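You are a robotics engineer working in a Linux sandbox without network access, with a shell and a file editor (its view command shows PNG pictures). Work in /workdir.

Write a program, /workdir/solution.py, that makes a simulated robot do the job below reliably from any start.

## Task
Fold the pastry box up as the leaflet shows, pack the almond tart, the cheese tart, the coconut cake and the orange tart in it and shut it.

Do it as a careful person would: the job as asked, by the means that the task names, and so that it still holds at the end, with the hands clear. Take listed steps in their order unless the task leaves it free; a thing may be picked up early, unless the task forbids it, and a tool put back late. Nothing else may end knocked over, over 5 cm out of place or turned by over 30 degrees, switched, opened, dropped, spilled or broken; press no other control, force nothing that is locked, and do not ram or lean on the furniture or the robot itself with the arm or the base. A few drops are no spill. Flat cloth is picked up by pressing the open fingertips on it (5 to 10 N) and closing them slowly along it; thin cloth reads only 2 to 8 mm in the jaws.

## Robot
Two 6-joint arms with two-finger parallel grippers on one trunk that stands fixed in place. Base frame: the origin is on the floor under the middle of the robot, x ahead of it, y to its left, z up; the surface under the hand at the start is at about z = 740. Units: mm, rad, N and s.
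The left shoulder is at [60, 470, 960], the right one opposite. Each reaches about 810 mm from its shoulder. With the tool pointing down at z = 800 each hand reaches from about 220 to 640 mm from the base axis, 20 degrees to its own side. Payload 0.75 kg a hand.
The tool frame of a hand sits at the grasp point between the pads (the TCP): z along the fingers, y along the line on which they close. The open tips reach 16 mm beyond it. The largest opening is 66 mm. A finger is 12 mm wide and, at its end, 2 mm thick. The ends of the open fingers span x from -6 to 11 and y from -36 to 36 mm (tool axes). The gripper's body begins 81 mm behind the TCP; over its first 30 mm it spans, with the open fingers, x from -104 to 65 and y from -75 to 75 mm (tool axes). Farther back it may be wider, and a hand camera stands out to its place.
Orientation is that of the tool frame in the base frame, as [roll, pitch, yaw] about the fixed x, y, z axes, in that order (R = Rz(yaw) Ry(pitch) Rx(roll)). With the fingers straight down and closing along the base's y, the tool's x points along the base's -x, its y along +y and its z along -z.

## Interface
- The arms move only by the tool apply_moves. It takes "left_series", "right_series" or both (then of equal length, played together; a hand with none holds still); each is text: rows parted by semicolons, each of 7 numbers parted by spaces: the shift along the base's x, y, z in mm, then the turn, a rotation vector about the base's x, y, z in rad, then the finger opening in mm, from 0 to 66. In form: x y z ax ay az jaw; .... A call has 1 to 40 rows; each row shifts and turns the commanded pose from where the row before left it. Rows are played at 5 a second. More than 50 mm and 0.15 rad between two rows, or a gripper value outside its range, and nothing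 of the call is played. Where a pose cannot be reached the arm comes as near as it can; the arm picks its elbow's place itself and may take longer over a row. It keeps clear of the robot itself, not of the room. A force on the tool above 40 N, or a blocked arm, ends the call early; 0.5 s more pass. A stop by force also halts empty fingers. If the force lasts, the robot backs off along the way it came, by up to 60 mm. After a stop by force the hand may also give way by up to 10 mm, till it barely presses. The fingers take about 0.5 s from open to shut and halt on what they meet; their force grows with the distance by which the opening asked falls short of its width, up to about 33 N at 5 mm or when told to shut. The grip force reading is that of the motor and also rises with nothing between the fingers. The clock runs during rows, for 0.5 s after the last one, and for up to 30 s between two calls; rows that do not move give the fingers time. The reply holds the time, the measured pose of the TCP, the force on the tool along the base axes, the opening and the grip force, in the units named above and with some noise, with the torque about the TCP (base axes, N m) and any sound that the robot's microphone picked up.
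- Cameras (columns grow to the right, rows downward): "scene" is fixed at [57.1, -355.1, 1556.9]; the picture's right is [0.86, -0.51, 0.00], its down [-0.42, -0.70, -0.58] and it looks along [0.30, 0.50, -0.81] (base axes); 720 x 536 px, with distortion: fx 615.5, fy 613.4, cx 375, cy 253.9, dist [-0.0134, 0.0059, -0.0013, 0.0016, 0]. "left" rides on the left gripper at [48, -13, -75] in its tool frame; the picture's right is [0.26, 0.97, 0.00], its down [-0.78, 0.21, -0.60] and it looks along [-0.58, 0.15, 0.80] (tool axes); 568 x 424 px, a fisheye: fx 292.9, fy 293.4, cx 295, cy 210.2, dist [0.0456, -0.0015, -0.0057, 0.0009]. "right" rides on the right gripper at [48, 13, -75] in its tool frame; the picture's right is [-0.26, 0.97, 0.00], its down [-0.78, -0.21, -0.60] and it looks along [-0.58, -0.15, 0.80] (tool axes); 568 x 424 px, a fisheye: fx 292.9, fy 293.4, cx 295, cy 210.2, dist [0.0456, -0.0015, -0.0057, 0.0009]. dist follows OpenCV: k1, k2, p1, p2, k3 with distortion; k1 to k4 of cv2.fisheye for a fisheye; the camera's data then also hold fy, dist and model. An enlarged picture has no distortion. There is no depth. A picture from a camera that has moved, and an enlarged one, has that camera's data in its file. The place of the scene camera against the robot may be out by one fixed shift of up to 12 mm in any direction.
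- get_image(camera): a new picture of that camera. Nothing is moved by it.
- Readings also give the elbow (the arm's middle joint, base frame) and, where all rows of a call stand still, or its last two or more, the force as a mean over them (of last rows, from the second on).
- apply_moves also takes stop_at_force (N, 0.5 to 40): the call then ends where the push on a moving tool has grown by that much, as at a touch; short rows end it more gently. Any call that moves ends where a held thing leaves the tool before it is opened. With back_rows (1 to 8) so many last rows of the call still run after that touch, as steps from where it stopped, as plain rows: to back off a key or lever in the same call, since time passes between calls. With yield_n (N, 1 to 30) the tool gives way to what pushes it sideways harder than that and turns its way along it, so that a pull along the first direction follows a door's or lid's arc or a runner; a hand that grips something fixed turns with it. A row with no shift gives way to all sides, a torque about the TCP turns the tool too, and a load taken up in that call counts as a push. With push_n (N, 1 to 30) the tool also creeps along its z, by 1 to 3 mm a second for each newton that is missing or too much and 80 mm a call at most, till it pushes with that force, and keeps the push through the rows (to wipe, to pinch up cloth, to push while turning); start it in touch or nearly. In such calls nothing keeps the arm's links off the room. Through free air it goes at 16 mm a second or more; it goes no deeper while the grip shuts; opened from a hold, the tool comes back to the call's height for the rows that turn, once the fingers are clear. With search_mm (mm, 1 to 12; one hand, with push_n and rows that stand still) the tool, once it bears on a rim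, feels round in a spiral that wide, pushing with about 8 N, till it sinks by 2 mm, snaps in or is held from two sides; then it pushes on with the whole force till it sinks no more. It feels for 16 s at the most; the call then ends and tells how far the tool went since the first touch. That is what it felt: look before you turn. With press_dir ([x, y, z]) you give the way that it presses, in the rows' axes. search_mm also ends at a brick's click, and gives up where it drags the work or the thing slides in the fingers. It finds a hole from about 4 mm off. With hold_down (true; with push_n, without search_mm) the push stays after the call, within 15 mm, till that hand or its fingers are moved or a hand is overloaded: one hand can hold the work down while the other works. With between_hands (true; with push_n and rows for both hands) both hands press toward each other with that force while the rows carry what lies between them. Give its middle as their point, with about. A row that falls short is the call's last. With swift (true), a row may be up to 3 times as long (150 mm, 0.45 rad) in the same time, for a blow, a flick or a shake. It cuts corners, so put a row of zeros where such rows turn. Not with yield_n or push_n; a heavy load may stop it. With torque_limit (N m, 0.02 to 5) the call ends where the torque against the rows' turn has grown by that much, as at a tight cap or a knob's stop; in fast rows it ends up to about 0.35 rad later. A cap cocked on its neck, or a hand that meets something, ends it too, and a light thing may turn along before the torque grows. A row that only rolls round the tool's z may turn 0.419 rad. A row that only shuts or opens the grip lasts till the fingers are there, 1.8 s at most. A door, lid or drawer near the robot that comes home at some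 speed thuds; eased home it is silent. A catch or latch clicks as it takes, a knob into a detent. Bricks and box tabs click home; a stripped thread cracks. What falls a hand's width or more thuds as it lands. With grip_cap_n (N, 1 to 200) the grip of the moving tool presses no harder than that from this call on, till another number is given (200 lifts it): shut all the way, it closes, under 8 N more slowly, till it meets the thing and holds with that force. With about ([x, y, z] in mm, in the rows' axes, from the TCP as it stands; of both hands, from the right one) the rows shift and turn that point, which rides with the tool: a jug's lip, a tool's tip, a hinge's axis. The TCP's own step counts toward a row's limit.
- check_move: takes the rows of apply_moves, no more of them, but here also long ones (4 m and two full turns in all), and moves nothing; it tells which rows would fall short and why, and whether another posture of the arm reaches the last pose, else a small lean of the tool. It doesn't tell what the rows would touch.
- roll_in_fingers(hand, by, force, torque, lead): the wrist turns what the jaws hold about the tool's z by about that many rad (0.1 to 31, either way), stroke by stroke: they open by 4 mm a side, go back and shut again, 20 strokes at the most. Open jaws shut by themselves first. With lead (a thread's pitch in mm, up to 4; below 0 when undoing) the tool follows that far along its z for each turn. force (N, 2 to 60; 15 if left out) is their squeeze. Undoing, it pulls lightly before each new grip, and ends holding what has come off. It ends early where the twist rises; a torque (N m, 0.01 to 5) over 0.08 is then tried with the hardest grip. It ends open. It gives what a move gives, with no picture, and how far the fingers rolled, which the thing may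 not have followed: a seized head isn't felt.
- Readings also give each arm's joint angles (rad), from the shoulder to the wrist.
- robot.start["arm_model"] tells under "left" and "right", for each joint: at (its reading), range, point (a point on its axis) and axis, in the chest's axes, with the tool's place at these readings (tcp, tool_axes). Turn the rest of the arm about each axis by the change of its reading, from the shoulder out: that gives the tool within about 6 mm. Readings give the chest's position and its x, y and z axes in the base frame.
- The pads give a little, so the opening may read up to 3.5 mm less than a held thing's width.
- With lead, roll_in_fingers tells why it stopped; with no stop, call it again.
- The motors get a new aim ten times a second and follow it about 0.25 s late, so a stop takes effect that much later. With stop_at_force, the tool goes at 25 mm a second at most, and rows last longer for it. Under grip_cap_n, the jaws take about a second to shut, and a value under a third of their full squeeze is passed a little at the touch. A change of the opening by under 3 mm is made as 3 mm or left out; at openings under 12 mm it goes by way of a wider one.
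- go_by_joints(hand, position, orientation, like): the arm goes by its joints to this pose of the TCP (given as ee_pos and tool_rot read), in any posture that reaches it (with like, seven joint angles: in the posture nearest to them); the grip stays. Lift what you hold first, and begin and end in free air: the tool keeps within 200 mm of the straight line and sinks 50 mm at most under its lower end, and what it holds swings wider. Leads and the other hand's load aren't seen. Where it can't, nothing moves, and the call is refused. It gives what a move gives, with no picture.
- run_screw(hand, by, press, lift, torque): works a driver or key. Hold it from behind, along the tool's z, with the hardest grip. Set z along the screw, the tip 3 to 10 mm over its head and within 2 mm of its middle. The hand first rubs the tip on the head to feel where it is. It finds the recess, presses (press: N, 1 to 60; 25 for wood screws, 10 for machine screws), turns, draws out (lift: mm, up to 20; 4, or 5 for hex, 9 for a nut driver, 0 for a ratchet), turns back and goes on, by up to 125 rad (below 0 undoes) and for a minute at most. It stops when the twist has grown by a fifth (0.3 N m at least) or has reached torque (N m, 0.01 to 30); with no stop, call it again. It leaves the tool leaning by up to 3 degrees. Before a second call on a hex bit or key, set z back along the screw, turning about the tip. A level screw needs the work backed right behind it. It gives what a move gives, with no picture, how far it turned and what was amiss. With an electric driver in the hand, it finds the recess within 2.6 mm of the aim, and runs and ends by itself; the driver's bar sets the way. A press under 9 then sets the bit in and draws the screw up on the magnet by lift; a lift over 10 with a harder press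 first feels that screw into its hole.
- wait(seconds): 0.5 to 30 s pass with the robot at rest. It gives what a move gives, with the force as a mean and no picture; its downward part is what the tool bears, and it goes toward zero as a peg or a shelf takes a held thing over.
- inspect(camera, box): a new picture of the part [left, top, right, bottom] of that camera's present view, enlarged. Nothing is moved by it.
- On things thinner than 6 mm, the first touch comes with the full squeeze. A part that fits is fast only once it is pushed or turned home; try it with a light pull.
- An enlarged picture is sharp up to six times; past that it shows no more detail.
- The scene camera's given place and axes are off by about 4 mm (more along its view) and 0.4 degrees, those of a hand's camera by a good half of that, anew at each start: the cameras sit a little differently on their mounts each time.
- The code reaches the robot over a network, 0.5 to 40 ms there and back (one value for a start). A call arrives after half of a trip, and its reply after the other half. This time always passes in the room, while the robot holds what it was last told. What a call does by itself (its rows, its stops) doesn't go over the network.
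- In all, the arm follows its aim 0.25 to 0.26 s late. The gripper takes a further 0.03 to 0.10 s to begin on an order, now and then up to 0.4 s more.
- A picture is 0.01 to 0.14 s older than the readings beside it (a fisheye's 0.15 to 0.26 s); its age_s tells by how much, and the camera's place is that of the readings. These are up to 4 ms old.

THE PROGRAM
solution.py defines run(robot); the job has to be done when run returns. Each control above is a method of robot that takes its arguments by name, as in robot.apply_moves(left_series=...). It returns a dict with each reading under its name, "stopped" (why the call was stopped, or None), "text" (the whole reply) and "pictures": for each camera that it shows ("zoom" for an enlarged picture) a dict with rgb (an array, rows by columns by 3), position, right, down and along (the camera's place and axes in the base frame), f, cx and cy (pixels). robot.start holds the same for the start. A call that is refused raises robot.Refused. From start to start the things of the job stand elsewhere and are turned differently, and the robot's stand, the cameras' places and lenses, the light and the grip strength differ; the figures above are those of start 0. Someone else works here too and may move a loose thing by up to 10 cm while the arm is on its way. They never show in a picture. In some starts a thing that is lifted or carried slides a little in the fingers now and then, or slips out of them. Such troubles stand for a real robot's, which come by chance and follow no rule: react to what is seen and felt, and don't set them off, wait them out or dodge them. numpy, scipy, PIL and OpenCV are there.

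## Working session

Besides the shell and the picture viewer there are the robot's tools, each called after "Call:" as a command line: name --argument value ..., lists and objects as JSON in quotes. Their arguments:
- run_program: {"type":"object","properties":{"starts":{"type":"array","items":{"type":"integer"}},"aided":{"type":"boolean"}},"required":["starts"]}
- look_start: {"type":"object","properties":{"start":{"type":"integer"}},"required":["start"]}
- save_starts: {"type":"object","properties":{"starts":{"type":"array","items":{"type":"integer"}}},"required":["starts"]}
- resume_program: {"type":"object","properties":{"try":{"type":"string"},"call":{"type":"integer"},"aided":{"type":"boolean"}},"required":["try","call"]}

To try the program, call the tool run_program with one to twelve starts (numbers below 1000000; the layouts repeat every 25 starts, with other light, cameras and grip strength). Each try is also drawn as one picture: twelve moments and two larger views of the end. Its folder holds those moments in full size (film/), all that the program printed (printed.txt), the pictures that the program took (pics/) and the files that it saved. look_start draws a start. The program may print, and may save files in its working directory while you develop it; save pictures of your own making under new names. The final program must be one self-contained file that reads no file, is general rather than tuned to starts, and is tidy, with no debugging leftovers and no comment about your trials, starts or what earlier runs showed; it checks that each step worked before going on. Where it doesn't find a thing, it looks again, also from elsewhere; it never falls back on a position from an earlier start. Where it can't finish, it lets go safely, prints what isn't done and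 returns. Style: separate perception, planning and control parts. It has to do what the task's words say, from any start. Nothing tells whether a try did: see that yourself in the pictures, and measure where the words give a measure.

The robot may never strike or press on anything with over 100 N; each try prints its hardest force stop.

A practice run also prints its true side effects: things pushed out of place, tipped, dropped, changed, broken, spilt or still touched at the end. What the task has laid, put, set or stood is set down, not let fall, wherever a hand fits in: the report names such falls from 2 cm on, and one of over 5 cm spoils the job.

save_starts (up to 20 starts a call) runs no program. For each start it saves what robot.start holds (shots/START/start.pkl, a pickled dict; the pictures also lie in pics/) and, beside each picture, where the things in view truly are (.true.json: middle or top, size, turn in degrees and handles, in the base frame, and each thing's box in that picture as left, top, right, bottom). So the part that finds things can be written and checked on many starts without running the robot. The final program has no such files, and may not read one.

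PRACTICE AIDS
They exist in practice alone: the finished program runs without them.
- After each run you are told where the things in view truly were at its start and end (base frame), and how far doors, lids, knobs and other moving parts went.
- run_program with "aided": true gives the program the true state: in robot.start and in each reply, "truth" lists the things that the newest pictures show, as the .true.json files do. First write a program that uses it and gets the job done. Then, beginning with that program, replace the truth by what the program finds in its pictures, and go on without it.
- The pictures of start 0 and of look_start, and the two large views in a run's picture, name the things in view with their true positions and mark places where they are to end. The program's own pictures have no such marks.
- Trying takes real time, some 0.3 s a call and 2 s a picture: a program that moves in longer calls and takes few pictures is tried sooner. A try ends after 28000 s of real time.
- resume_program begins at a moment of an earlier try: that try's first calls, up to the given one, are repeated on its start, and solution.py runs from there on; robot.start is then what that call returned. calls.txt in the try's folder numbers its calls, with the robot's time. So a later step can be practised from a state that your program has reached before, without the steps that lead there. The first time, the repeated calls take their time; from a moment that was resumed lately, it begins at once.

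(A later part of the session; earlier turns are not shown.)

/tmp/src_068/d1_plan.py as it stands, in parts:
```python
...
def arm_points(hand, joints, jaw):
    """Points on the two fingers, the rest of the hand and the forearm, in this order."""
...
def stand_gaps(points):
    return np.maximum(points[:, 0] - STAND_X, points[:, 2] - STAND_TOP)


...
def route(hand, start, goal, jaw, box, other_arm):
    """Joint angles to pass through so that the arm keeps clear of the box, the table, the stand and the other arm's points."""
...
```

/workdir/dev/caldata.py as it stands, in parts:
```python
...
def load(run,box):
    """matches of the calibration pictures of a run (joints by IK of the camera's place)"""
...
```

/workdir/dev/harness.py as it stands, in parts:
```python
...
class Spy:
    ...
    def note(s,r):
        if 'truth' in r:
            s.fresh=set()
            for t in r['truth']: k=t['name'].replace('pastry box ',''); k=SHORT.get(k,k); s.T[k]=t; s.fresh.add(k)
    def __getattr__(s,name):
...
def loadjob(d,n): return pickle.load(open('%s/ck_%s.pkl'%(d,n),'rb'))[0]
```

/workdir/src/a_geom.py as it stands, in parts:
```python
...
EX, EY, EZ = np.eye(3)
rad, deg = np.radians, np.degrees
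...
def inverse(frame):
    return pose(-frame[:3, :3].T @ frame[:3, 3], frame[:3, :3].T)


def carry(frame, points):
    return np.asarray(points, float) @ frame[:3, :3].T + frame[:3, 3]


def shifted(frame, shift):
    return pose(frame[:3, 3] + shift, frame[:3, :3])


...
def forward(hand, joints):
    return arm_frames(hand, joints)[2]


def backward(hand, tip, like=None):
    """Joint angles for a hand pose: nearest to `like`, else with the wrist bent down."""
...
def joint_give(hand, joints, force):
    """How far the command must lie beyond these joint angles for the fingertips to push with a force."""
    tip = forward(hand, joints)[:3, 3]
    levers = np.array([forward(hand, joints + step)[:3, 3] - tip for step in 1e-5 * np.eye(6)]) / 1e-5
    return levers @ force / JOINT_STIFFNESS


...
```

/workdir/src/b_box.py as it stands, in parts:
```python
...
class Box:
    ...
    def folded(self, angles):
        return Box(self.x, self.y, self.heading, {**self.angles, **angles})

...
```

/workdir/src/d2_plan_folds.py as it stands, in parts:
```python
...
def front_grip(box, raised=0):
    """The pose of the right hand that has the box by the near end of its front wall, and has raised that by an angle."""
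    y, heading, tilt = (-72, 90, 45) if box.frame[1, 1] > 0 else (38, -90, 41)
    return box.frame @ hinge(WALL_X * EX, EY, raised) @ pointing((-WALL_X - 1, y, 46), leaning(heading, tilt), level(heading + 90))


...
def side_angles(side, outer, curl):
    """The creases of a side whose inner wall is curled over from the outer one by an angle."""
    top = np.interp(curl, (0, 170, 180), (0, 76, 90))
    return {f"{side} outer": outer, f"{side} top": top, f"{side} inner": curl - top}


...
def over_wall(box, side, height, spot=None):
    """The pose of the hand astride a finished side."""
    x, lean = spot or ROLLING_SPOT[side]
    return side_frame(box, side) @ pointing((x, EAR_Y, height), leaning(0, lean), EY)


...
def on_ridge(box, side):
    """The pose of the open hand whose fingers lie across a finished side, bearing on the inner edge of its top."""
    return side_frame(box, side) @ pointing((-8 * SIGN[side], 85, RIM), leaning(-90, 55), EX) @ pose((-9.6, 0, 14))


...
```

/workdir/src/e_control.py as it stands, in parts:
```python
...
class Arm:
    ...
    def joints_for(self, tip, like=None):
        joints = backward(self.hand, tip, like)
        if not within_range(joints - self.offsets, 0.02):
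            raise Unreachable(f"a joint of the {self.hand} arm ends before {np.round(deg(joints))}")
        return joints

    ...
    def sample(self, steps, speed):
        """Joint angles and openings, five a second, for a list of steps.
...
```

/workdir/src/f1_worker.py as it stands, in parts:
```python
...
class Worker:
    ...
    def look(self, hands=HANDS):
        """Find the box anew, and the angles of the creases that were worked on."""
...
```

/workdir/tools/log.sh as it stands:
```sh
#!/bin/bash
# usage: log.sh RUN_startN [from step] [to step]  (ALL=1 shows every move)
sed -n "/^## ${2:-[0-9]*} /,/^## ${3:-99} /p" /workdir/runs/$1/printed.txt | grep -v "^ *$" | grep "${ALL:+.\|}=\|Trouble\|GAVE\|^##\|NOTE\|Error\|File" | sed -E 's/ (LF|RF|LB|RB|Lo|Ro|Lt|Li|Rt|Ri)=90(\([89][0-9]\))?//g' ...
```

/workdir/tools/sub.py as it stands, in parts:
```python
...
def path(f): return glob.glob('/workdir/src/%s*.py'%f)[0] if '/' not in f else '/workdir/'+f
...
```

```bash
cd /workdir && cat src/d2_plan_folds.py
```

```text
# ---------------------------------------------------------------------------
# Planning: the hands' poses for each fold. A crease keeps only about two thirds
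# of a bend, and that only if it is held a while, so each one is bent well past square.
# ---------------------------------------------------------------------------

# Where the box is stood so that the left hand can work on it and the right one hold it: x, y and heading.
BACK_WALL_PLACE, FRONT_WALL_PLACE = (310, 288, -2), (378, 288, -20)
LEFT_SIDE_PLACE, RIGHT_SIDE_PLACE = (370, 274, -4), (355, 195, -197)
# Where the folded box is turned on its way to the tray.
TURNING_POINT = (335, 205)
# Where along each side the hand works, and how far it leans so as to clear the lid.
ROLLING_SPOT = {"left": (-25, 14), "right": (8, 0)}
# A back ear's angle, and the heading, tilt and roll with which the hand then passes under the lid's wing.
EAR_PUSH = {"left": [(-15, -100, 40, 0), (55, -80, 40, 0), (120, -75, 40, 0), (146, -63, 40, 0)],
            "right": [(-35, 120, 42, 0), (0, 102, 42, -10), (40, 75, 35, -25), (75, 45, 28, -35),
                      (110, 30, 25, -35), (146, 25, 30, -28)]}


def by_finger(point, heading, tilt, jaw, flip=1, finger=-1):
    """The pose of a hand that leans along its closing line, with its rear (-1) or fore (1) fingertip at a point."""
    return pointing(point, leaning(heading, tilt), -flip * level(heading)) @ pose((0, finger * flip * jaw / 2, 0))


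def swung(name, angle, point):
    """Where a point of a panel goes as its crease bends."""
    return carry(hinge(PANELS[name].pivot, PANELS[name].axis, angle), point)


def workable(hand, poses, jaw, box):
    """Whether the arm can go through these poses with all but its fingers clear."""
    joints = None
    for tip in poses:
        try:
            joints = backward(hand, tip, joints)
        except Unreachable:
            return False
        points = arm_points(hand, joints, jaw)
        if not within_range(joints, JOINT_MARGIN) or gaps(points[2 * len(FINGER):], box).min() < 4 or stand_gaps(points).min() < 18:
            return False
    return True


def first_workable(hand, options, jaw, box):
    for poses in options:
        if workable(hand, poses, jaw, box):
            return poses
    raise Unreachable(f"the {hand} hand has no room")


def holding_down(box, force):
    """The pose in which the right hand's open fingers press a flat part of the box on the table."""
    spots = [("right inner", (0, -190)), ("right outer", (0, -125)), ("right inner", (30, -200)),
             ("right inner", (-25, -205)), ("floor", (0, -50)), ("back", (97, -60)), ("right front ear", (-97, -120))]
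    points = [carry(box.frame, (*spot, CARD)) for name, spot in spots if box.panel_frames()[name][2, 2] > 0.995]
    for swing, point, tilt in itertools.product((0, 20, 40), points, range(25, 55, 5)):
        heading = bearing_from("right", point) + swing
        tip = pointing(point, leaning(heading, tilt), level(heading + 90))
        try:
            joints = backward("right", tip)
        except Unreachable:
            continue
        postures = joints, joints + joint_give("right", joints, -force * EZ)
        if joints[4] > rad(18) and all(
                within_range(q, 0.07) and stand_gaps(arm_points("right", q, JAW_MAX)).min() > 20 for q in postures):
            return tip @ pose((-4, 0, 0))
    raise Unreachable("the right hand cannot hold the box")


def front_grip(box, raised=0):
    """The pose of the right hand that has the box by the near end of its front wall, and has raised that by an angle."""
    y, heading, tilt = (-72, 90, 45) if box.frame[1, 1] > 0 else (38, -90, 41)
    return box.frame @ hinge(WALL_X * EX, EY, raised) @ pointing((-WALL_X - 1, y, 46), leaning(heading, tilt), level(heading + 90))


def prising(box, wall):
    """Poses in which a fingertip comes down beside the edge of a wall's left ear, meets it and takes it up."""
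    edge = vec(92 * END[wall], EAR_EDGE, 0)
    way = [edge + (0, 10, 60), edge + (0, 8, 12), edge + (0, 6, -2),
           *(swung(f"left {wall} ear", angle, edge) for angle in (0, 15, 30, 45)), edge + (0, 20, 55)]
    return first_workable("left", ([box.frame @ by_finger(point, -90, 12, JAW_MAX, flip) for point in way]
                                   for flip in (1, -1)), JAW_MAX, box)


def wall_grip(box, wall, wall_angle=0, ear_angle=None, slant=39):
    """The pose of the hand that has a wall by its left ear, which is raised enough for the hand to clear the table."""
    end, ear = END[wall], f"left {wall} ear"
    if ear_angle is None:
        ear_angle = np.interp(wall_angle, (0, 20, 45, 70, 90, 115, 134), (54, 48, 35, 15, 0, -8, -12))
    grip = pointing((end * (WALL_X + 32), 116, CARD / 2), -level(90 - slant * end), end * EZ)
    return box.folded({wall: wall_angle, ear: ear_angle}).panel_frames()[ear] @ grip


def beside_ear(box, grip):
    """The pose from which the open hand comes level to a grip on a left ear."""
    return shifted(grip, 32 * box.frame[:3, 1] + 2 * EZ)


def carrying(box, place):
    """Poses in which the hand comes to the raised back ear, has it, and has brought the flat blank to a place."""
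    def poses(slant, roll):
        grip, there = (rolled(wall_grip(state, "back", slant=slant), roll) for state in (box, box.at(*place)))
        return [drawn_back(beside_ear(box, grip), 45), grip, blend(grip, there, 0.5), there]

    return first_workable("left", itertools.starmap(poses, itertools.product((0, -25, 25), (0, 180))), JAW_MAX, box)


def wall_push(box, wall, angle):
    """The pose of the shut fingers that push a wall over to an angle."""
    point = swung(wall, angle, (END[wall] * (WALL_X + 49), 68 if wall == "back" else 22, -4))
    if wall == "back":
        return box.frame @ rolled(pointing(point, leaning(-150, np.interp(angle, (90, 145), (52, 32))), level(120)), -40)
    point[2] = max(point[2], 50 * (angle < 90))
    return box.frame @ pointing(point, leaning(0, 6), EY)


def ear_push(box, side, angle):
    """The pose of the shut fingers that push a back ear round, low down so that its wall stays up."""
    s, marks = SIGN[side], np.array(EAR_PUSH[side], float).T
    heading, tilt, roll = (np.interp(angle, marks[0], values) for values in marks[1:])
    point = vec(WALL_X - 51 * np.sin(rad(angle)), s * (EAR_Y + 51 * np.cos(rad(angle))), 12)
    return box.frame @ rolled(pointing(point, leaning(heading, tilt), s * level(heading)), roll)


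def ear_grip(box, side, angle):
    """The pose of the hand that has a front ear from above."""
    s, ear = SIGN[side], f"{side} front ear"
    return box.folded({ear: angle}).panel_frames()[ear] @ pointing((-WALL_X - 35, s * 122, CARD / 2), EX, -EZ)


def lid_push(box, angle):
    """The pose of the shut fingers that tip the upright lid forward."""
    point = carry(box.folded({"back": 91, "lid": angle}).panel_frames()["lid"], (245, 60, -3))
    return pointing(point, leaning(box.heading - 100, 60), level(box.heading))


def side_frame(box, side):
    """The box's frame, turned so that this side lies toward its y."""
    return rolled(box.frame, 90 - 90 * SIGN[side])


def side_angles(side, outer, curl):
    """The creases of a side whose inner wall is curled over from the outer one by an angle."""
    top = np.interp(curl, (0, 170, 180), (0, 76, 90))
    return {f"{side} outer": outer, f"{side} top": top, f"{side} inner": curl - top}


def side_panels(outer, curl):
    """The frames of a side's outer and inner wall in its side frame."""
    frames = Box(0, 0, 0, side_angles("left", outer, curl)).panel_frames()
    return [shifted(frames[f"left {part}"], -TABLE * EZ) for part in ("outer", "inner")]


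def under_side(box, side, depth, height):
    """The pose of the open hand whose lower fingertip is this deep under a side's free edge."""
    return side_frame(box, side) @ by_finger((-37 if side == "left" else 22, SIDE_EDGE - depth, height), -90, 36, JAW_MAX)


def side_grip(box, side, outer, curl):
    """The pose of the hand that has a side's inner wall by its free edge."""
    x, slant = (-37, 8) if side == "left" else (22, 0)
    grip = pointing((x, SIDE_EDGE - 29, CARD / 2), level(slant - 90), -EZ)
    return side_frame(box, side) @ side_panels(outer, curl)[1] @ grip


def rolling(box, side, outer, curl, back_off=0):
    """The pose and opening that have a side's outer wall at one angle and its inner wall curled over by another.

    The fore fingertip drives the inner wall; the rear one comes to keep the outer wall from springing open.
    """
    outer_wall, inner_wall = side_panels(outer, curl)
    x, lean = ROLLING_SPOT[side]
    fore = carry(inner_wall, (x, np.interp(curl, (80, 115, 155), (196, 204, 213)), -back_off))
    rear = carry(outer_wall, (x, OUTER_Y + 33, 0))
    rear[2] = min(rear[2], fore[2])
    tilt, jaw = deg(np.arctan2(fore[2] - rear[2], rear[1] - fore[1])), min(np.linalg.norm(rear - fore), JAW_MAX)
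    if tilt > 50:
        tilt, jaw = 50, JAW_MAX
    return side_frame(box, side) @ by_finger(fore, -90, tilt, jaw, finger=1) @ hinge(np.zeros(3), EY, -lean), jaw


def over_wall(box, side, height, spot=None):
    """The pose of the hand astride a finished side."""
    x, lean = spot or ROLLING_SPOT[side]
    return side_frame(box, side) @ pointing((x, EAR_Y, height), leaning(0, lean), EY)


def handle(box):
    """The pose of the left hand that has the box by the firmest part that stands up."""
    if box.fast("right outer"):
        return over_wall(box, "right", 30, (34, 0))
    if box.fast("left outer"):
        return over_wall(box, "left", 30)
    if box.angles["front"] > 70:
        return ear_grip(box, "left", box.angles["left front ear"])
    return wall_grip(box, "back", box.angles["back"], box.angles["left back ear"])


def sliding(box, place):
    """The places through which the box is slid to a place, in stretches of three."""
    goals = [(*TURNING_POINT, place[2])] * bool(box.fast("right outer") and abs(place[2] - box.heading) > 25) + [place]
    return np.concatenate([np.linspace(start, goal, 4 + 3 * int(abs(goal[2] - start[2]) / 50))[1:]
                           for start, goal in zip([box.place] + goals, goals)]).reshape(-1, 3, 3)


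def on_ridge(box, side):
    """The pose of the open hand whose fingers lie across a finished side, bearing on the inner edge of its top."""
    return side_frame(box, side) @ pointing((-8 * SIGN[side], 85, RIM), leaning(-90, 55), EX) @ pose((-9.6, 0, 14))


def tuck_grip(box, side):
    """The pose of the hand that has the tuck by its corner on one side."""
    s = SIGN[side]
    return box.panel_frames()["tuck"] @ pointing((TUCK_X + 30, s * 54, CARD / 2), -level(s * 52), -EZ)


def wing_grip(box, side, angle):
    """The pose of the hand that has a wing."""
    s, wing = SIGN[side], f"{side} wing"
    return box.folded({wing: angle}).panel_frames()[wing] @ pointing((208, s * 110, CARD / 2), -level(s * 42), -EZ)


def wing_push(box, side, angle):
    """The pose and opening with which one fingertip pushes a wing round, the other coming to back up the lid."""
    s = SIGN[side]
    point = swung(f"{side} wing", angle, (214, s * (WING_Y + np.interp(angle, (20, 55, 95, 140), (39, 45, 45, 36))), 0))
    jaw = np.interp(angle, (90, 152), (62, point[2]))
    return box.panel_frames()["lid"] @ pointing(point - EZ * jaw / 2, -level(s * 42), -EZ), jaw
```

```bash
cd /workdir && ALL=1 W=150 tools/log.sh 072_start1 8 9 | head -52
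```

```text
## 8 folding the left side
  221 r [-70 -72 44] e[-2 0 -2] F19 j2.5 box=(370,277,742,-8,0) B=82.1 RF=-8.8
  222 r [-73 -77 40] e[-0 24 51] F24 j2.9 box=(365,278,744,-5,1) F=86.6 Ro=1.4
  224 l [83 161 175] e[-1 1 -3] F13 j0.0 box=(364,278,742,-4,0) B=91.8 lid=1.3
  226 r [-57 -74 61] e[2 -2 -4] F22 j2.0 box=(375,278,757,-8,10) F=88.6
  227 l [-37 180 27] e[-0 2 -1] F12 j66.1 
  228 r [-70 -78 39] e[3 23 50] F30 j2.3 box=(369,275,745,-7,2) F=86.9 RF=-5.9 Lo=2.9 Lt=2.5 Li=2.2
  229 l [-37 172 58] e[0 3 -2] F12 j66.1 box=(368,275,747,-7,3) Lo=12.0 Lt=7.2 Li=6.4 Ro=3.3
  230 l [-38 172 58] e[-1 2 -2] F10 j4.0 Lo=23.2 Lt=10.4 Li=9.1
  231 l [-38 172 58] e[-1 2 -2] F7 j4.0 
  232 l [-41 156 61] e[-0 6 -1] F11 j2.2 box=(367,274,744,-6,2) RF=-7.3 Lo=36.9 Lt=8.1 Li=6.9 Ro=1.6
  233 l [-40 140 68] e[1 6 -0] F9 j2.2 box=(366,273,742,-6,0) Lo=51.6 Lt=14.1 Li=12.6
  234 l [-38 129 68] e[3 11 2] F13 j2.3 box=(367,271,742,-6,0) F=88.3 Lt=50.9 Li=7.7
  235 l [-36 148 56] e[-0 -10 -2] F9 j2.3 box=(368,271,744,-7,1) Lo=28.7 Li=24.0
  236 l [-35 150 47] e[1 -8 -2] F8 j2.3 RF=-6.1 Lo=19.8 Li=45.0
  237 l [-37 138 66] e[0 1 -2] F11 j2.0 Lo=42.0 Lt=39.0 Li=29.5
  238 l [-38 118 83] e[-1 2 -3] F10 j2.2 box=(367,272,746,-6,3) RF=-7.4 Lo=61.7 Lt=28.4 Li=20.8
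  239 l [-46 167 107] e[-2 -0 -2] F9 j30.2 box=(366,272,743,-6,1) Lo=26.7 Lt=25.2 Li=19.3
  241 l [-24 127 62] e[1 5 -1] F10 j66.1 Lo=36.4 Lt=21.6 Li=14.3
  242 l [-19 90 54] e[6 12 1] F13 j57.2 box=(367,269,742,-7,0) RF=-6.2 Lo=70.2 Lt=15.3
  243 l [-19 79 43] e[6 5 2] F11 j50.9 LB=88.8 Lo=81.3 Lt=23.6 Li=25.7
  244 l [-19 78 23] e[6 -4 7] F18 j49.9 B=88.2 Lt=26.6 Li=51.7
  245 l [-25 83 25] e[-0 -7 0] F10 j49.0 box=(368,268,746,-8,4) F=91.8 LF=89.2 Lo=76.3 Lt=22.2 Li=59.3
  246 l [-29 84 26] e[-4 -6 -3] F7 j48.4 Lt=20.4
  247 l [-29 84 31] e[-4 -6 -2] F6 j46.4 box=(368,268,748,-8,6) RF=-3.9 Lt=17.6
  248 l [-23 83 23] e[2 -7 1] F10 j50.0 box=(369,266,746,-9,4) Lo=74.4 Lt=32.3 Li=51.7
  call 249 NOTE stopped in row 2 (left hand): the held thing left the tool; the commanded pose is now the  []
  251 l [-26 84 19] e[-1 -6 0] F3 j43.6 box=(368,267,742,-8,0) F=88.0 RF=-5.6 Lo=78.7 Lt=27.6 Li=37.6
  252 l [-26 83 19] e[-1 -7 2] F9 j43.9 
  call 253 NOTE stopped in row 5 (left hand): the held thing left the tool; the commanded pose is now the  []
  255 l [-27 81 89] e[-2 -9 0] F9 j40.9 box=(367,269,744,-6,1) LF=88.0 RF=-6.8 Lo=72.0 Lt=23.6 Li=27.2
  262 LOOK 0.71 [360.4 266.2  -5.4] [365. 270.  -5.] F=90(88) B=88 lid=-2(1) LF=88 RF=-16(-8) LB=87 RB=-29(-26) Lo=35(66) Lt=83(25) Li=102(29) 2.5s
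Trouble in folding the left side: the crease of the left outer stands at 35 degrees.
  263 r [-64 -65 52] e[2 9 21] F9 j32.0 box=(369,276,741,-6,0) F=84.7 B=86.4 RF=-11.3 LB=87.3 RB=-26.4 Lo=65.5 Li=28.6
  264 r [-64 -82 71] e[2 7 18] F25 j32.0 
  265 r [-65 -96 93] e[2 7 18] F22 j32.0 
  266 r [-66 -111 115] e[2 6 19] F21 j32.0 
  275 LOOK 0.79 [363.9 272.7  -6. ] [369. 276.  -6.] F=87(85) B=87 lid=-2(1) LF=88 RF=-16(-11) LB=87 RB=-29(-26) Lo=35(43) Lt=83(25) Li=102(29) 0.3s
  278 r [-69 -70 48] e[-2 2 2] F4 j2.5 box=(367,277,741,-6,0) F=88.5 Lo=42.6 Ro=0.4
  279 r [-73 -75 46] e[0 26 57] F26 j2.5 box=(361,276,742,-3,0) F=85.2 RF=-9.8
  281 l [-22 103 13] e[3 1 2] F5 j16.4 box=(363,273,742,-4,0) F=86.5 LF=70.2 RF=-6.4 Lo=16.6 Lt=21.2 Li=26.2
  282 l [-23 94 12] e[2 1 1] F8 j6.5 LF=89.0 Lo=28.6 Lt=22.6 Li=28.1
  283 l [-23 92 12] e[2 -0 2] F8 j6.5.9
  284 l [-22 92 11] e[3 0 1] F5 j6.5 
  285 l [-23 92 13] e[2 2 -1] F12 j2.0 LF=93.3
  286 l [-22 91 12] e[3 1 1] F9 j2.7 LF=94.5
  287 l [-20 89 10] e[5 -1 2] F10 j3.4 F=88.4 LF=96.0
  288 l [-20 89 8] e[5 -1 3] F11 j3.6 RF=-7.9
  289 l [-24 89 89] e[1 -1 0] F8 j40.5 LF=87.8
  295 LOOK 0.78 [358.5 269.4  -4.2] [363. 272.  -4.] F=89(87) B=87 lid=-2(1) LF=88 RF=-16(-7) LB=87 RB=-29(-26) Lo=28(30) Lt=84(23) Li=99(28) 1.5s
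Trouble in folding the left side: the crease of the left outer stands at 28 degrees.
  296 r [-68 -72 39] e[-0 2 2] F7 j32.0 F=87.2 RF=-11.4
```

```bash
cd /workdir && for s in 6 11; do ALL=1 W=130 tools/log.sh 072_start$s 8 9 | sed 's/ R[FBoti]=[-0-9.]*//g' | head -34; done
```

```text
## 8 folding the left side
  218 r [-69 -73 45] e[-1 -1 -1] F11 j2.5 box=(361,274,742,-8,0)
  219 r [-71 -75 46] e[1 26 56] F24 j2.5 box=(358,275,742,-6,0) F=86.5
  221 l [82 162 176] e[-2 2 -3] F14 j0.0 B=88.1 lid=1.5
  223 r [-56 -74 65] e[3 -2 0] F18 j2.5 box=(366,274,754,-9,8) F=89.1
  224 l [-37 181 28] e[0 4 -1] F13 j66.0 
  225 r [-67 -76 46] e[5 25 57] F26 j2.5 box=(364,272,742,-8,0) F=86.9 Lo=6.3 Lt=3.2 Li=2.7
  226 l [-37 172 57] e[-0 3 -2] F13 j66.0 Lo=15.2 Lt=8.3 Li=7.4
  227 l [-37 173 58] e[-0 3 -2] F7 j3.4 Lo=27.9 Lt=10.8 Li=9.9
  228 l [-38 172 58] e[-1 2 -2] F6 j2.0 Li=12.1
  229 l [-38 167 64] e[3 16 2] F14 j1.9 Lo=31.2 Lt=12.4
  230 l [-38 150 71] e[3 16 2] F15 j2.4 Lt=44.5 Li=9.0
  231 l [-42 130 65] e[-1 12 -0] F14 j2.3 box=(362,270,745,-7,3) F=90.7 LF=89.8 Lo=25.8 Lt=81.4 Li=4.5
  232 l [-36 143 57] e[-0 -15 -2] F13 j2.8 box=(365,267,746,-9,4) Lo=14.1 Lt=72.8 Li=14.8
  233 l [-36 141 47] e[1 -17 -2] F10 j3.0 Lo=6.8 Lt=66.5 Li=39.3
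  234 l [-38 135 66] e[-1 -1 -2] F13 j2.0 box=(364,269,744,-8,3) F=89.1 Lo=25.7 Lt=58.1 Li=26.5
  235 l [-38 119 82] e[-1 3 -4] F11 j1.9 Lo=46.3 Lt=48.4 Li=18.9
  236 l [-45 169 108] e[-1 2 -1] F9 j29.9 box=(364,268,742,-8,0) F=86.8 Lo=19.0 Lt=39.6 Li=17.4
  238 l [-25 125 61] e[0 3 -1] F12 j65.4 Lo=42.5 Lt=64.0 Li=25.3
  239 l [-23 83 54] e[2 5 1] F10 j55.7 Lo=76.2 Lt=65.8 Li=28.0
  240 l [-24 71 42] e[1 -2 1] F3 j46.6 B=82.7 LB=94.6.4 Lt=75.9 Li=38.0
  241 l [-25 80 19] e[0 -2 2] F8 j27.4 B=85.0 LB=89.6 Lt=91.9 Li=66.4
  242 l [-27 89 21] e[-2 -1 1] F13 j8.4 box=(362,270,742,-7,0) Lt=70.4 Li=109.6
  243 l [-27 89 19] e[-2 -1 1] F11 j9.2 Lt=80.1 Li=100.3
  call 244 NOTE None ['heard: click, click']
  244 l [-26 89 16] e[-1 -1 1] F9 j9.5 B=87.2
  245 l [-26 88 88] e[-1 -2 -1] F9 j40.4 
  247 l [-9 70 60] e[17 -10 18] F34 j64.4 Lt=95.1 Li=84.3 Lw=-2.7
  248 l [-9 70 102] e[-1 2 -2] F11 j66.0 lid=-1.4 Lw=-1.5
  257 LOOK 0.84 [364.9 270.4  -8.6] [363. 273.  -8.] F=91(88) B=88(-10)(-13) 1.2s
== ck 9 call 257 t 497.2
## 9 turning the box round
## 8 folding the left side
  247 r [-70 -71 49] e[-2 1 3] F4 j2.6 box=(357,267,742,-10,0) F=88.3
  248 r [-72 -75 48] e[1 27 58] F23 j2.6 box=(353,267,742,-8,0) F=85.9
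  250 l [85 162 177] e[1 2 -1] F13 j0.0 B=89.0
  252 r [-59 -74 64] e[0 -2 -1] F11 j2.6 box=(360,264,752,-10,7) F=90.2
  253 l [-36 182 29] e[1 5 1] F12 j65.9 Lo=2.8
  254 r [-69 -76 48] e[4 25 58] F24 j2.6 box=(358,262,742,-10,0) F=87.6 Lo=7.2 Lt=3.8 Li=3.3
  255 l [-37 173 59] e[0 3 -1] F12 j65.9 Lo=15.7 Lt=9.9 Li=9.0
  256 l [-36 174 60] e[1 5 -0] F6 j3.3 Lo=30.4
  257 l [-36 174 60] e[1 4 -0] F7 j1.9 Li=10.8
  258 l [-36 170 64] e[5 19 2] F17 j1.9 Lo=32.5 Lt=12.7
  259 l [-36 151 72] e[5 17 3] F15 j2.6 box=(356,261,742,-9,0) Lt=44.2 Li=8.0
  260 l [-42 131 67] e[-1 14 2] F14 j3.0 box=(355,261,745,-8,3) F=90.9 Lo=30.2 Lt=81.3 Li=2.4
  261 l [-37 146 58] e[-1 -12 -1] F10 j2.6 box=(357,259,745,-10,3) Lo=17.4 Lt=72.5 Li=12.7
  262 l [-34 144 49] e[2 -14 -0] F9 j3.0 Lo=10.3 Lt=74.9 Li=28.8
  263 l [-36 137 68] e[1 1 -0] F11 j1.9 Lo=29.2 Lt=63.8 Li=17.8
  264 l [-38 120 84] e[-1 4 -2] F9 j1.9 F=89.4 Lo=51.0 Lt=50.8 Li=12.0
  265 l [-44 167 109] e[-0 -0 -0] F8 j30.0 box=(356,260,742,-9,0) F=87.7 Lo=21.6 Lt=39.4 Li=10.7
  267 l [-23 130 63] e[2 8 0] F11 j65.9 Lo=30.1 Lt=51.2
  268 l [-5 111 66] e[20 33 13] F30 j55.1 box=(359,256,741,-11,0) LF=92.6 LB=96.4 Lo=44.7 Lt=121.3 Li=-8.0
  call 269 NOTE stopped in row 3 (left hand): the force on the tool passed its limit at 46 N (the readings []
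Trouble in folding the left side: a move ended early: stopped in row 3 (left hand): the force on the tool passed its limit at 46 N
  270 l [2 107 68] e[3 1 1] F7 j65.9 box=(362,253,741,-12,0) F=89.2 LF=88.5 LB=88.9 Lo=42.5 Lt=87.3 Li=2.6
  271 l [-9 115 88] e[0 -3 -1] F13 j65.5 box=(360,256,741,-10,0) Lo=28.3 Lt=73.6
  272 l [-18 124 110] e[-1 -5 -1] F9 j65.5 Lo=23.5 Lt=66.6
  273 l [-23 137 133] e[1 -4 0] F8 j65.5 Lt=64.9
  274 r [-65 -64 67] e[2 8 21] F7 j32.6 box=(360,258,741,-10,0) F=87.7
  275 r [-66 -80 86] e[2 7 19] F23 j32.6 
  276 r [-66 -95 106] e[1 6 18] F23 j32.6 
  277 r [-67 -111 126] e[0 6 17] F21 j32.6 
  287 LOOK 0.84 [367.6 257.   -9.1] [360. 258. -10.] F=89(88) B=84 lid=-2(1) LF=88(-10) LB=89 Lo=26(22) Lt=27(65) Li
  290 r [-72 -73 45] e[-5 -1 -1] F18 j2.2 box=(357,259,742,-9,0) B=82.7
  291 r [-73 -74 46] e[1 26 54] F24 j2.2 box=(354,261,742,-7,0)
  293 l [85 162 178] e[1 2 -1] F13 j0.0 F=86.3 B=89.0
```

```bash
cd /workdir
ALL=1 W=130 tools/log.sh 072_start8 11 12 | sed 's/ L[FBoti]=[-0-9.()]*//g' | head -64
```

```text
## 11 folding the right side
  312 r [-67 42 41] e[1 4 -5] F14 j2.0 box=(351,198,742,164,0)
  313 r [-66 44 41] e[-3 -23 49] F21 j2.0 
  315 r [-56 39 63] e[3 1 -2] F27 j2.0 box=(349,204,756,164,9)
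  316 l [-22 -185 28] e[0 -8 -0] F15 j64.1 box=(351,200,754,165,9) Ro=2.2
  317 r [-67 46 41] e[-5 -21 48] F20 j2.0 box=(350,194,742,165,0) Ro=8.5 Rt=4.4 Ri=3.8
  318 l [-21 -171 58] e[1 -2 -2] F15 j64.1 Ro=18.5 Rt=8.0 Ri=7.0
  319 l [-20 -171 61] e[2 -2 1] F12 j3.2 Ro=32.1 Rt=9.6 Ri=8.6
  320 l [-21 -170 61] e[1 -1 1] F6 j2.0 
  321 l [-21 -167 65] e[-0 -26 2] F15 j2.0 Ro=34.6 Rt=11.0
  322 l [-22 -148 74] e[-4 -28 5] F16 j2.3 Ro=37.2 Rt=36.1
  323 l [-18 -128 67] e[-5 -23 3] F16 j2.6 box=(348,191,741,167,0) Ro=32.0 Rt=76.7 Ri=4.4
  324 l [-23 -144 58] e[3 23 -2] F10 j2.6 box=(351,192,741,165,0) Ro=20.4 Rt=68.8 Ri=14.4
  325 l [-27 -142 50] e[1 26 -2] F11 j2.9 Ro=14.1 Rt=64.3 Ri=36.1
  326 l [-23 -135 67] e[-1 1 -0] F15 j2.0 Ro=32.1 Rt=55.9 Ri=23.3
  327 l [-22 -115 85] e[0 1 -1] F12 j1.7 Ro=55.3 Rt=40.9 Ri=17.2
  328 l [-22 -167 110] e[-0 1 0] F8 j29.9 Rt=37.0 Ri=15.1
  330 l [-9 -125 62] e[-1 -2 -1] F13 j65.8 Ro=51.9 Rt=57.0 Ri=21.3
  331 l [-10 -83 55] e[-2 -5 1] F10 j55.1 RB=89.0 Ro=79.7 Rt=61.7 Ri=24.8
  332 l [-10 -72 42] e[-2 1 2] F5 j47.0.0.4 Rt=80.7 Ri=29.2
  call 333 NOTE stopped in row 6 (left hand): the held thing left the tool; the commanded pose is now the  []
  335 l [-9 -82 18] e[-1 -0 1] F6 j26.4 Rt=99.0 Ri=58.4
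  336 l [-8 -90 22] e[0 0 2] F18 j8.4 box=(348,191,742,166,0) Rt=70.4 Ri=109.7
  337 l [-7 -90 20] e[1 0 3] F13 j9.3 Rt=79.3 Ri=101.0
  call 338 NOTE None ['heard: click, click']
  338 l [-8 -90 16] e[-0 0 2] F10 j9.9 
  339 l [-11 -86 90] e[-3 4 1] F8 j40.0 Ri=99.0
  call 341 NOTE stopped in row 19 (left hand): the arm was blocked; the commanded pose is now the measured []
Trouble in folding the right side: a move ended early: stopped in row 19 (left hand): the arm was blocked; the commanded pose is n
  342 l [-13 -58 108] e[-4 -1 0] F5 j64.7 Rt=80.5 Rw=1.5
  343 l [-13 -75 129] e[-3 0 3] F8 j64.7 
  344 l [-12 -93 147] e[-2 0 3] F9 j64.7 
  345 l [-14 -111 165] e[-3 -0 3] F8 j64.7 
  346 r [-71 34 62] e[-4 -8 23] F25 j31.9 box=(350,193,741,166,0)
  347 r [-66 49 80] e[0 -7 19] F25 j31.9 
  348 r [-68 64 100] e[-2 -6 16] F23 j31.9 
  349 r [-67 77 123] e[-1 -6 17] F21 j31.9 
  359 LOOK 0.77 [ 354.8  191.  -194.5] [350. 193. 166.] F=91 B=90 RF=88 RB=86(90) Ro=91 Rt=83(80) Ri=88(99) 1.8s
  362 r [-66 41 40] e[1 3 -6] F15 j1.7 
  363 r [-66 43 40] e[-3 -24 47] F28 j2.0 
  365 l [-8 -87 13] e[0 -2 1] F5 j16.8 box=(351,186,742,168,0)
  366 l [-9 -86 13] e[-1 -0 1] F7 j16.8 
  367 l [-9 -85 13] e[-1 1 1] F4 j16.8 
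  368 l [-9 -85 13] e[-1 1 1] F4 j16.8 
  369 l [-9 -88 13] e[-1 2 -2] F17 j8.4 Rt=81.9
  370 l [-8 -88 12] e[-0 2 0] F7 j9.0 
  371 l [-10 -88 12] e[-2 2 3] F9 j9.3 
  372 l [-9 -88 8] e[-1 2 2] F8 j9.6 
  373 l [-10 -90 89] e[-2 -0 -0] F7 j39.7 Ri=97.1
  379 LOOK 0.82 [ 355.7  183.  -192.1] [351. 185. 168.] F=90 B=90 RF=88 RB=86(90) Rt=86(82) Ri=75(97) 1.7s
  381 l [-6 -69 62] e[-18 13 23] F31 j63.8 Rt=87.2 Ri=92.1
  382 l [-8 -69 102] e[0 -1 -2] F12 j66.1 box=(349,185,741,169,0) Rt=88.4
Trouble in folding the right side: the tabs of the right side have not clicked.
  383 l [-6 -70 101] e[1 -1 -1] F2 j66.1 
  384 l [-8 -89 119] e[-0 -2 -0] F8 j66.1 
  385 l [-7 -106 136] e[0 -1 -1] F9 j66.1 
  386 l [-7 -123 152] e[1 -0 -3] F8 j66.1 
  387 r [-64 43 42] e[-0 -0 2] F19 j31.9 
  388 r [-62 58 62] e[1 1 -0] F24 j31.9 
  389 r [-62 72 84] e[0 1 -1] F23 j31.9 
  390 r [-62 85 106] e[-1 1 -0] F20 j31.9 
  398 LOOK 0.83 [ 353.8  182.5 -191.9] [349. 185. 168.] F=91 B=90 RF=88 RB=86(90) Rt=86(88) Ri=75(91) 0.3s
  401 r [-65 42 40] e[2 4 -6] F13 j1.7 
  402 r [-65 44 40] e[-3 -22 47] F21 j2.0 box=(348,183,742,169,0)
```

```bash
cd /workdir && sed -n '/^class Edges/,$p' src/c1_views.py
```

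```text
class Edges:
    """Points along the edges of the panels, in the flat blank."""

    def __init__(self, panel, crease, points, tangents):
        self.panel, self.crease, self.points, self.tangents = panel, crease, points, tangents

    def part(self, keep):
        return Edges(self.panel[keep], self.crease[keep], self.points[keep], self.tangents[keep])

    def placed(self, box):
        frames = box.stacked_frames()[self.panel]
        return (np.einsum("nij,nj->ni", frames[:, :3, :3], self.points) + frames[:, :3, 3],
                np.einsum("nij,nj->ni", frames[:, :3, :3], self.tangents))


def make_edges(step=4.0):
    rows = []
    for index, (name, panel) in enumerate(PANELS.items()):
        joined = [other for other in NAMES[1:] if name in (other, PANELS[other].parent)]
        for a, b in zip(panel.outline, np.roll(panel.outline, -1, 0)):
            length, tangent = np.linalg.norm(b - a), vec(*unit(b - a), 0)
            crease = [NAMES.index(other) for other in joined if abs(tangent @ PANELS[other].axis) > 0.999
                      and abs(np.cross(tangent, vec(*a, 0) - PANELS[other].pivot)[2]) < 0.1]
            for along in np.linspace(2.5, length - 2.5, int((length - 4) / step) + 1) if length > 8 else ():
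                rows.append((index, crease[0] if crease else 0, vec(*a, CARD / 2) + tangent * along, tangent))
    edges = Edges(*map(np.array, zip(*rows)))
    x, y, _ = np.abs(edges.points.T)
    return edges.part((y < SIDE_EDGE - 1) | (np.abs(x - TAB_X) > 16))


EDGES = make_edges()


def edges_in_sight(view, box, panels=NAMES):
    """The edges of these panels that no other panel hides from a view."""
    bent = np.abs([box.angles[name] for name in NAMES]) > 30
    edges = EDGES.part(((EDGES.crease == 0) | bent[EDGES.crease]) & np.isin(NAMES, panels)[EDGES.panel])
    backs = np.linalg.inv(box.stacked_frames())
    eyes = (backs @ view.frame[:, 3])[:, :3]
    sight = unit(eyes[edges.panel] - edges.points)
    rim_shows = (np.cross(edges.tangents, EZ) * sight).sum(1) > 0
    edges.points[:, 2] += np.sign(sight[:, 2]) * np.where(rim_shows & (edges.crease == 0), 0.25, 0.5) * CARD
    points = edges.placed(box)[0]
    rays = view.frame[:3, 3] - points
    clear = np.abs((edges.tangents * sight).sum(1)) < 0.95
    for height in (TABLE + 40, STAND_TOP):
        clear &= points[:, 0] + rays[:, 0] * np.maximum(height - points[:, 2], 0) / np.maximum(rays[:, 2], 1) > STAND_X + 8
    for index, (back, eye) in enumerate(zip(backs, eyes)):
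        local = carry(back, points)
        depth = local[:, 2] - CARD / 2
        share = depth / (local[:, 2] - eye[2] + 1e-9)
        hit = local + share[:, None] * (eye - local)
        clear &= (edges.panel == index) | (share < 1e-4) | (share > 1) | (PANELS[NAMES[index]].outside(hit) > 0.5)
    return edges.part(clear)


class Match:
    """The box's edges, each paired with the strongest edge of a picture within reach (in pixels) across it."""

    def __init__(self, view, box, reach, panels=NAMES):
        edges = edges_in_sight(view, box, panels)
        edges = edges.part(view.blind[view.cells(view.project(edges.placed(box)[0]))] == 0)
        points, tangents = edges.placed(box)
        pixels = view.project(points)
        along = unit(view.project(points + tangents) - pixels + 1e-9)
        across = along[:, ::-1] * (1, -1)
        step = max(0.2, reach / 25)
        offsets = np.arange(-reach - 3, reach + 3, step)
        line = pixels[:, None] + across[:, None] * offsets[:, None]
        strength = np.zeros(line.shape[:2])
        if len(line):
            profile = np.mean([cv2.remap(view.shade, np.float32(line + k * along[:, None]), None, cv2.INTER_LINEAR,
                                         borderMode=cv2.BORDER_REPLICATE) for k in (-1.5, 0, 1.5)], 0)
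            slope = ndimage.gaussian_filter1d(profile, max(0.6 / step, 1), axis=1, order=1) / step
            strength = np.linalg.norm(slope, axis=2) * (view.blind[view.cells(line)] == 0)
        peak = (strength >= np.roll(strength, 1, 1)) & (strength > np.roll(strength, -1, 1)) & (strength > 0.01)
        merit = peak * np.minimum(strength, 0.08) * np.maximum(0, 1 - 0.6 * (offsets / reach) ** 2)
        merit[:, np.abs(offsets) > reach] = 0
        found = merit.max(1) > 0
        self.view, self.expected, self.edges, self.across = view, edges.panel, edges.part(found), across[found]
        self.pixels = line[np.arange(len(line)), merit.argmax(1)][found]

    def misses(self, box):
        return ((self.view.project(self.edges.placed(box)[0]) - self.pixels) * self.across).sum(1)


def solve(misses, start, prior, spread, tolerance, rounds=4):
    """The values that make the misses small, outliers aside, and lie near the prior, by the measure of spread."""
    values = np.array(start, float)
    for _ in range(rounds):
        now = misses(values) / tolerance
        slopes = np.array([misses(values + step) / tolerance - now for step in np.diag(spread) * 1e-4]) / 1e-4
        weighted = slopes / (1 + now * now) ** 1.5
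        normal = weighted @ slopes.T + 4 * np.eye(len(values))
        values -= spread * np.linalg.solve(normal, weighted @ now + 4 * (values - prior) / spread)
    return values
```

```bash
cd /workdir && grep -E '^ *341' runs/072_start8/calls.txt | cut -c1-600; cat > /tmp/t2.py <<'E'
from harness import *
job=loadjob('/workdir/runs/072_start8',11)
box=job.box.folded(side_angles('right',89,176)); print(box.place)
box=box.at(352,191,-194)
a=job.left; a.goal=a.joints_for(over_wall(box,'right',RIM+25)); a.jaw=40
ridge=on_ridge(box,'right'); goal=a.joints_for(shifted(ridge,28*EZ))
r=job.right
way=route('left',a.goal,goal,66,box,arm_points('right',r.joints_for(front_grip(box)),0))
print(len(way), deg(a.offsets))
for i,(q,j) in enumerate(a.sample([*way[:-1],(goal,66),shifted(ridge,8*EZ)],230)): print(i+1,deg(q),carry(inverse(box.frame),forward('left',q)[:3,3]))
E
tools/py /tmp/t2.py; grep -h 'blocked' runs/06*/printed.txt runs/07*/printed.txt | cut -c1-120; sed -n '/^def joint_lag/,/^def [a-i]/p' src/a_geom.py | head -40; grep -n 'RANGE\|MARGIN' src/a_geom.py
```

```text
341 682.9 s apply_moves
(np.float64(354.1019535176084), np.float64(195.92032890615565), np.float64(-196.4899821805351))
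1 [ 0.9  0.9 -0.7 -1.2 -1.1 -4.2]
1 [ 29.6  17.1 112.2   3.5  52.5   8.2] [ -1.4 -90.3  84.4]
2 [ 28.3  17.6 112.5   7.   53.2  -0.6] [  4.6 -89.9  80.4]
3 [ 27.   18.2 112.8  10.5  54.   -9.3] [ 10.1 -89.   77.1]
4 [ 25.7  18.7 113.2  14.   54.8 -18.1] [ 14.9 -87.6  74.4]
5 [ 24.3  19.3 113.5  17.5  55.6 -26.9] [ 18.9 -85.8  72.4]
6 [ 23.   19.8 113.9  21.   56.4 -35.6] [ 22.2 -83.7  71. ]
7 [ 21.7  20.4 114.2  24.5  57.2 -44.4] [ 24.6 -81.3  70.1]
8 [ 20.4  21.  114.6  28.   58.  -53.2] [ 26.1 -78.8  69.9]
9 [ 19.   21.5 114.9  31.5  58.7 -61.9] [ 26.7 -76.2  70.1]
10 [ 17.7  22.1 115.2  35.1  59.5 -70.7] [ 26.4 -73.7  70.9]
11 [ 16.4  22.6 115.6  38.6  60.3 -79.5] [ 25.2 -71.4  72.2]
12 [ 15.1  23.2 115.9  42.1  61.1 -88.2] [ 23.  -69.3  73.9]
13 [ 13.7  23.7 116.3  45.6  61.9 -97. ] [ 19.9 -67.5  76. ]
14 [  12.4   24.3  116.6   49.1   62.7 -105.7] [ 16.  -66.3  78.6]
15 [  11.1   24.8  117.    52.6   63.4 -114.5] [ 11.1 -65.6  81.4]
16 [   9.8   25.4  117.3   56.1   64.2 -123.3] [  5.5 -65.6  84.6]
17 [   8.5   26.   117.6   59.6   65.  -132. ] [ -0.9 -66.4  88.1]
18 [   7.1   26.5  118.    63.1   65.8 -140.8] [ -8.  -68.   91.8]
19 [   7.1   29.8  117.8   64.4   64.4 -143.8] [ -8.  -68.   71.8]
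  call 373 NOTE stopped in row 2 (left hand): the arm was blocked; the commanded pose is now the measured  []
Trouble in folding the wings: a move ended early: stopped in row 2 (left hand): the arm was blocked; the commanded pose 
  call 341 NOTE stopped in row 19 (left hand): the arm was blocked; the commanded pose is now the measured []
Trouble in folding the right side: a move ended early: stopped in row 19 (left hand): the arm was blocked; the commanded
def joint_lag(hand, joints, direction):
    """How far the soft joints rest from their command after moving in these directions."""
    elbow, wrist, tip = arm_frames(hand, joints)
    middle = (0.75 * elbow + 0.9 * wrist + 0.35 * tip[:3, 3]) / 2 - SHOULDER[hand]
    load = 2 * 9.81e-3 * np.hypot(*middle[:2])
    return rad(vec(0, 0.165 * load, 0.33, 0.04, 0.06, -0.06)
               - direction * vec(0.1, 0.115 * load, 0.45, 0.25, 0.23, 0.2))
123:JOINT_MARGIN = vec(0.1, 0.08, 0.2, 0.2, 0.2, 0.2)
```

```bash
cd /workdir && cat > /tmp/t3.py <<'E'
from harness import *
for d in sorted(glob.glob('/workdir/runs/068*')+glob.glob('/workdir/runs/072*')):
    o=[]
    for n in (2,3,4,5,6,7,8,9,10,11,12,14):
        f='%s/ck_%d.pkl'%(d,n)
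        if os.path.exists(f):
            T=pickle.load(open(f,'rb'))[2]['pastry box']; o.append('%d:%.0f,%.0f,%.0f'%(n,*T['centre'][:2],T['yaw']+90))
    print(d[14:].replace('_start','/').ljust(6),' '.join(o))
for pl in ((349,269,-11),(344,268,-7),(357,267,-10),(353,267,-8),(354,261,-7),(370,274,-4),(378,274,-2)):
    b=Box(*pl); q=backward('right',front_grip(b)); q2=q+joint_give('right',q,-18*EZ)
    print(pl,'%.0f %.0f'%(stand_gaps(arm_points('right',q,0)).min(),stand_gaps(arm_points('right',q2,0)).min()),deg(q))
E
tools/py /tmp/t3.py
```

```text
068/0  2:311,290,-2 3:313,291,-3 4:313,290,-3 5:378,296,-23 6:368,279,-8 7:371,277,-9 8:371,276,-9 9:375,282,-10 10:359,201,163 11:361,200,163 12:360,196,165
068/15 2:304,289,-1 3:301,286,-1 4:301,286,-1 5:366,296,-22 6:354,269,-9 7:355,268,-10 8:356,268,-10 9:355,275,-9 10:349,199,164 11:346,198,165 12:347,197,166 14:347,199,167
068/2  2:306,286,-3 3:304,288,-6 4:301,286,-5 5:375,288,-22 6:359,268,-8 7:362,267,-9 8:364,266,-9 9:366,271,-9 10:354,193,163 11:355,190,164 12:361,190,166 14:363,193,168
068/20 2:316,289,-3 3:316,284,-2 4:315,286,-2 5:378,302,-27 6:374,273,-7 7:376,273,-7 8:374,272,-7 9:371,268,-8 10:363,200,162 11:363,201,163 12:362,199,163 14:361,204,164
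068/23 2:316,286,-2 3:318,283,-2 4:318,281,-2 5:381,290,-22 6:365,268,-10 7:369,266,-11 8:370,265,-11 9:368,263,-11 10:364,195,163 11:366,195,164 12:366,194,165 14:368,200,166
068/7  2:313,288,-2 3:311,288,0 4:311,287,0 5:373,296,-22 6:366,277,-7 7:370,276,-8 8:370,276,-8 9:372,274,-8 10:360,202,164 11:361,204,165 12:365,211,166 14:364,215,168
072/1  2:318,281,3 3:320,287,3 4:320,289,3 5:380,291,-19 6:370,276,-7 7:373,276,-8 8:373,276,-8
072/10 2:306,288,-2 3:304,288,-3 4:303,287,-3 5:373,292,-20 6:354,267,-10 7:356,265,-11 8:356,264,-11
072/11 2:299,287,-3 3:303,288,-2 4:304,287,-2 5:369,291,-21 6:355,268,-9 7:358,267,-10 8:358,266,-10
072/17 2:313,291,-1 3:313,293,-1 4:313,292,-1 5:374,299,-24 6:365,271,-8 7:366,271,-8 8:367,271,-8 9:365,272,-8 10:360,201,164 11:361,201,165 12:363,196,167 14:369,195,168
072/4  2:313,290,-3 3:314,290,-5 4:314,292,-5 5:380,293,-22 6:364,267,-10 7:367,268,-10 8:368,269,-11 9:366,274,-10 10:356,197,163 11:358,198,164 12:358,197,165 14:359,202,166
072/5  2:304,286,-2 3:305,287,-1 4:304,288,0 5:370,293,-21 6:354,264,-8 7:356,264,-9 8:356,263,-9
072/6  2:309,290,-2 3:306,291,-4 4:305,291,-3 5:370,298,-23 6:362,275,-8 7:364,274,-8 8:364,274,-8 9:363,273,-8 10:356,200,163 11:358,200,163 12:359,197,166 14:360,198,167
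072/8  2:301,289,-3 3:312,288,0 4:314,290,0 5:372,293,-20 6:360,273,-7 7:361,272,-8 8:363,273,-8 9:366,273,-9 10:347,199,163 11:350,199,164
(349, 269, -11) 0 -15 [ 71.3  59.4  54.5  14.6  22.1 -19. ]
(344, 268, -7) 0 -10 [ 70.1  58.3  56.7  24.3  22.6 -31.8]
(357, 267, -10) 4 -5 [ 70.1  59.4  54.4  18.4  22.7 -24.2]
(353, 267, -8) 5 -4 [ 69.6  58.9  55.5  22.9  22.9 -30. ]
(354, 261, -7) 8 -0 [ 68.9  57.6  58.2  26.9  22.3 -35.3]
(370, 274, -4) 29 25 [ 66.7  62.2  48.7  29.   28.9 -39.8]
(378, 274, -2) 43 38 [ 65.1  63.3  46.3  31.6  31.6 -44.3]
```

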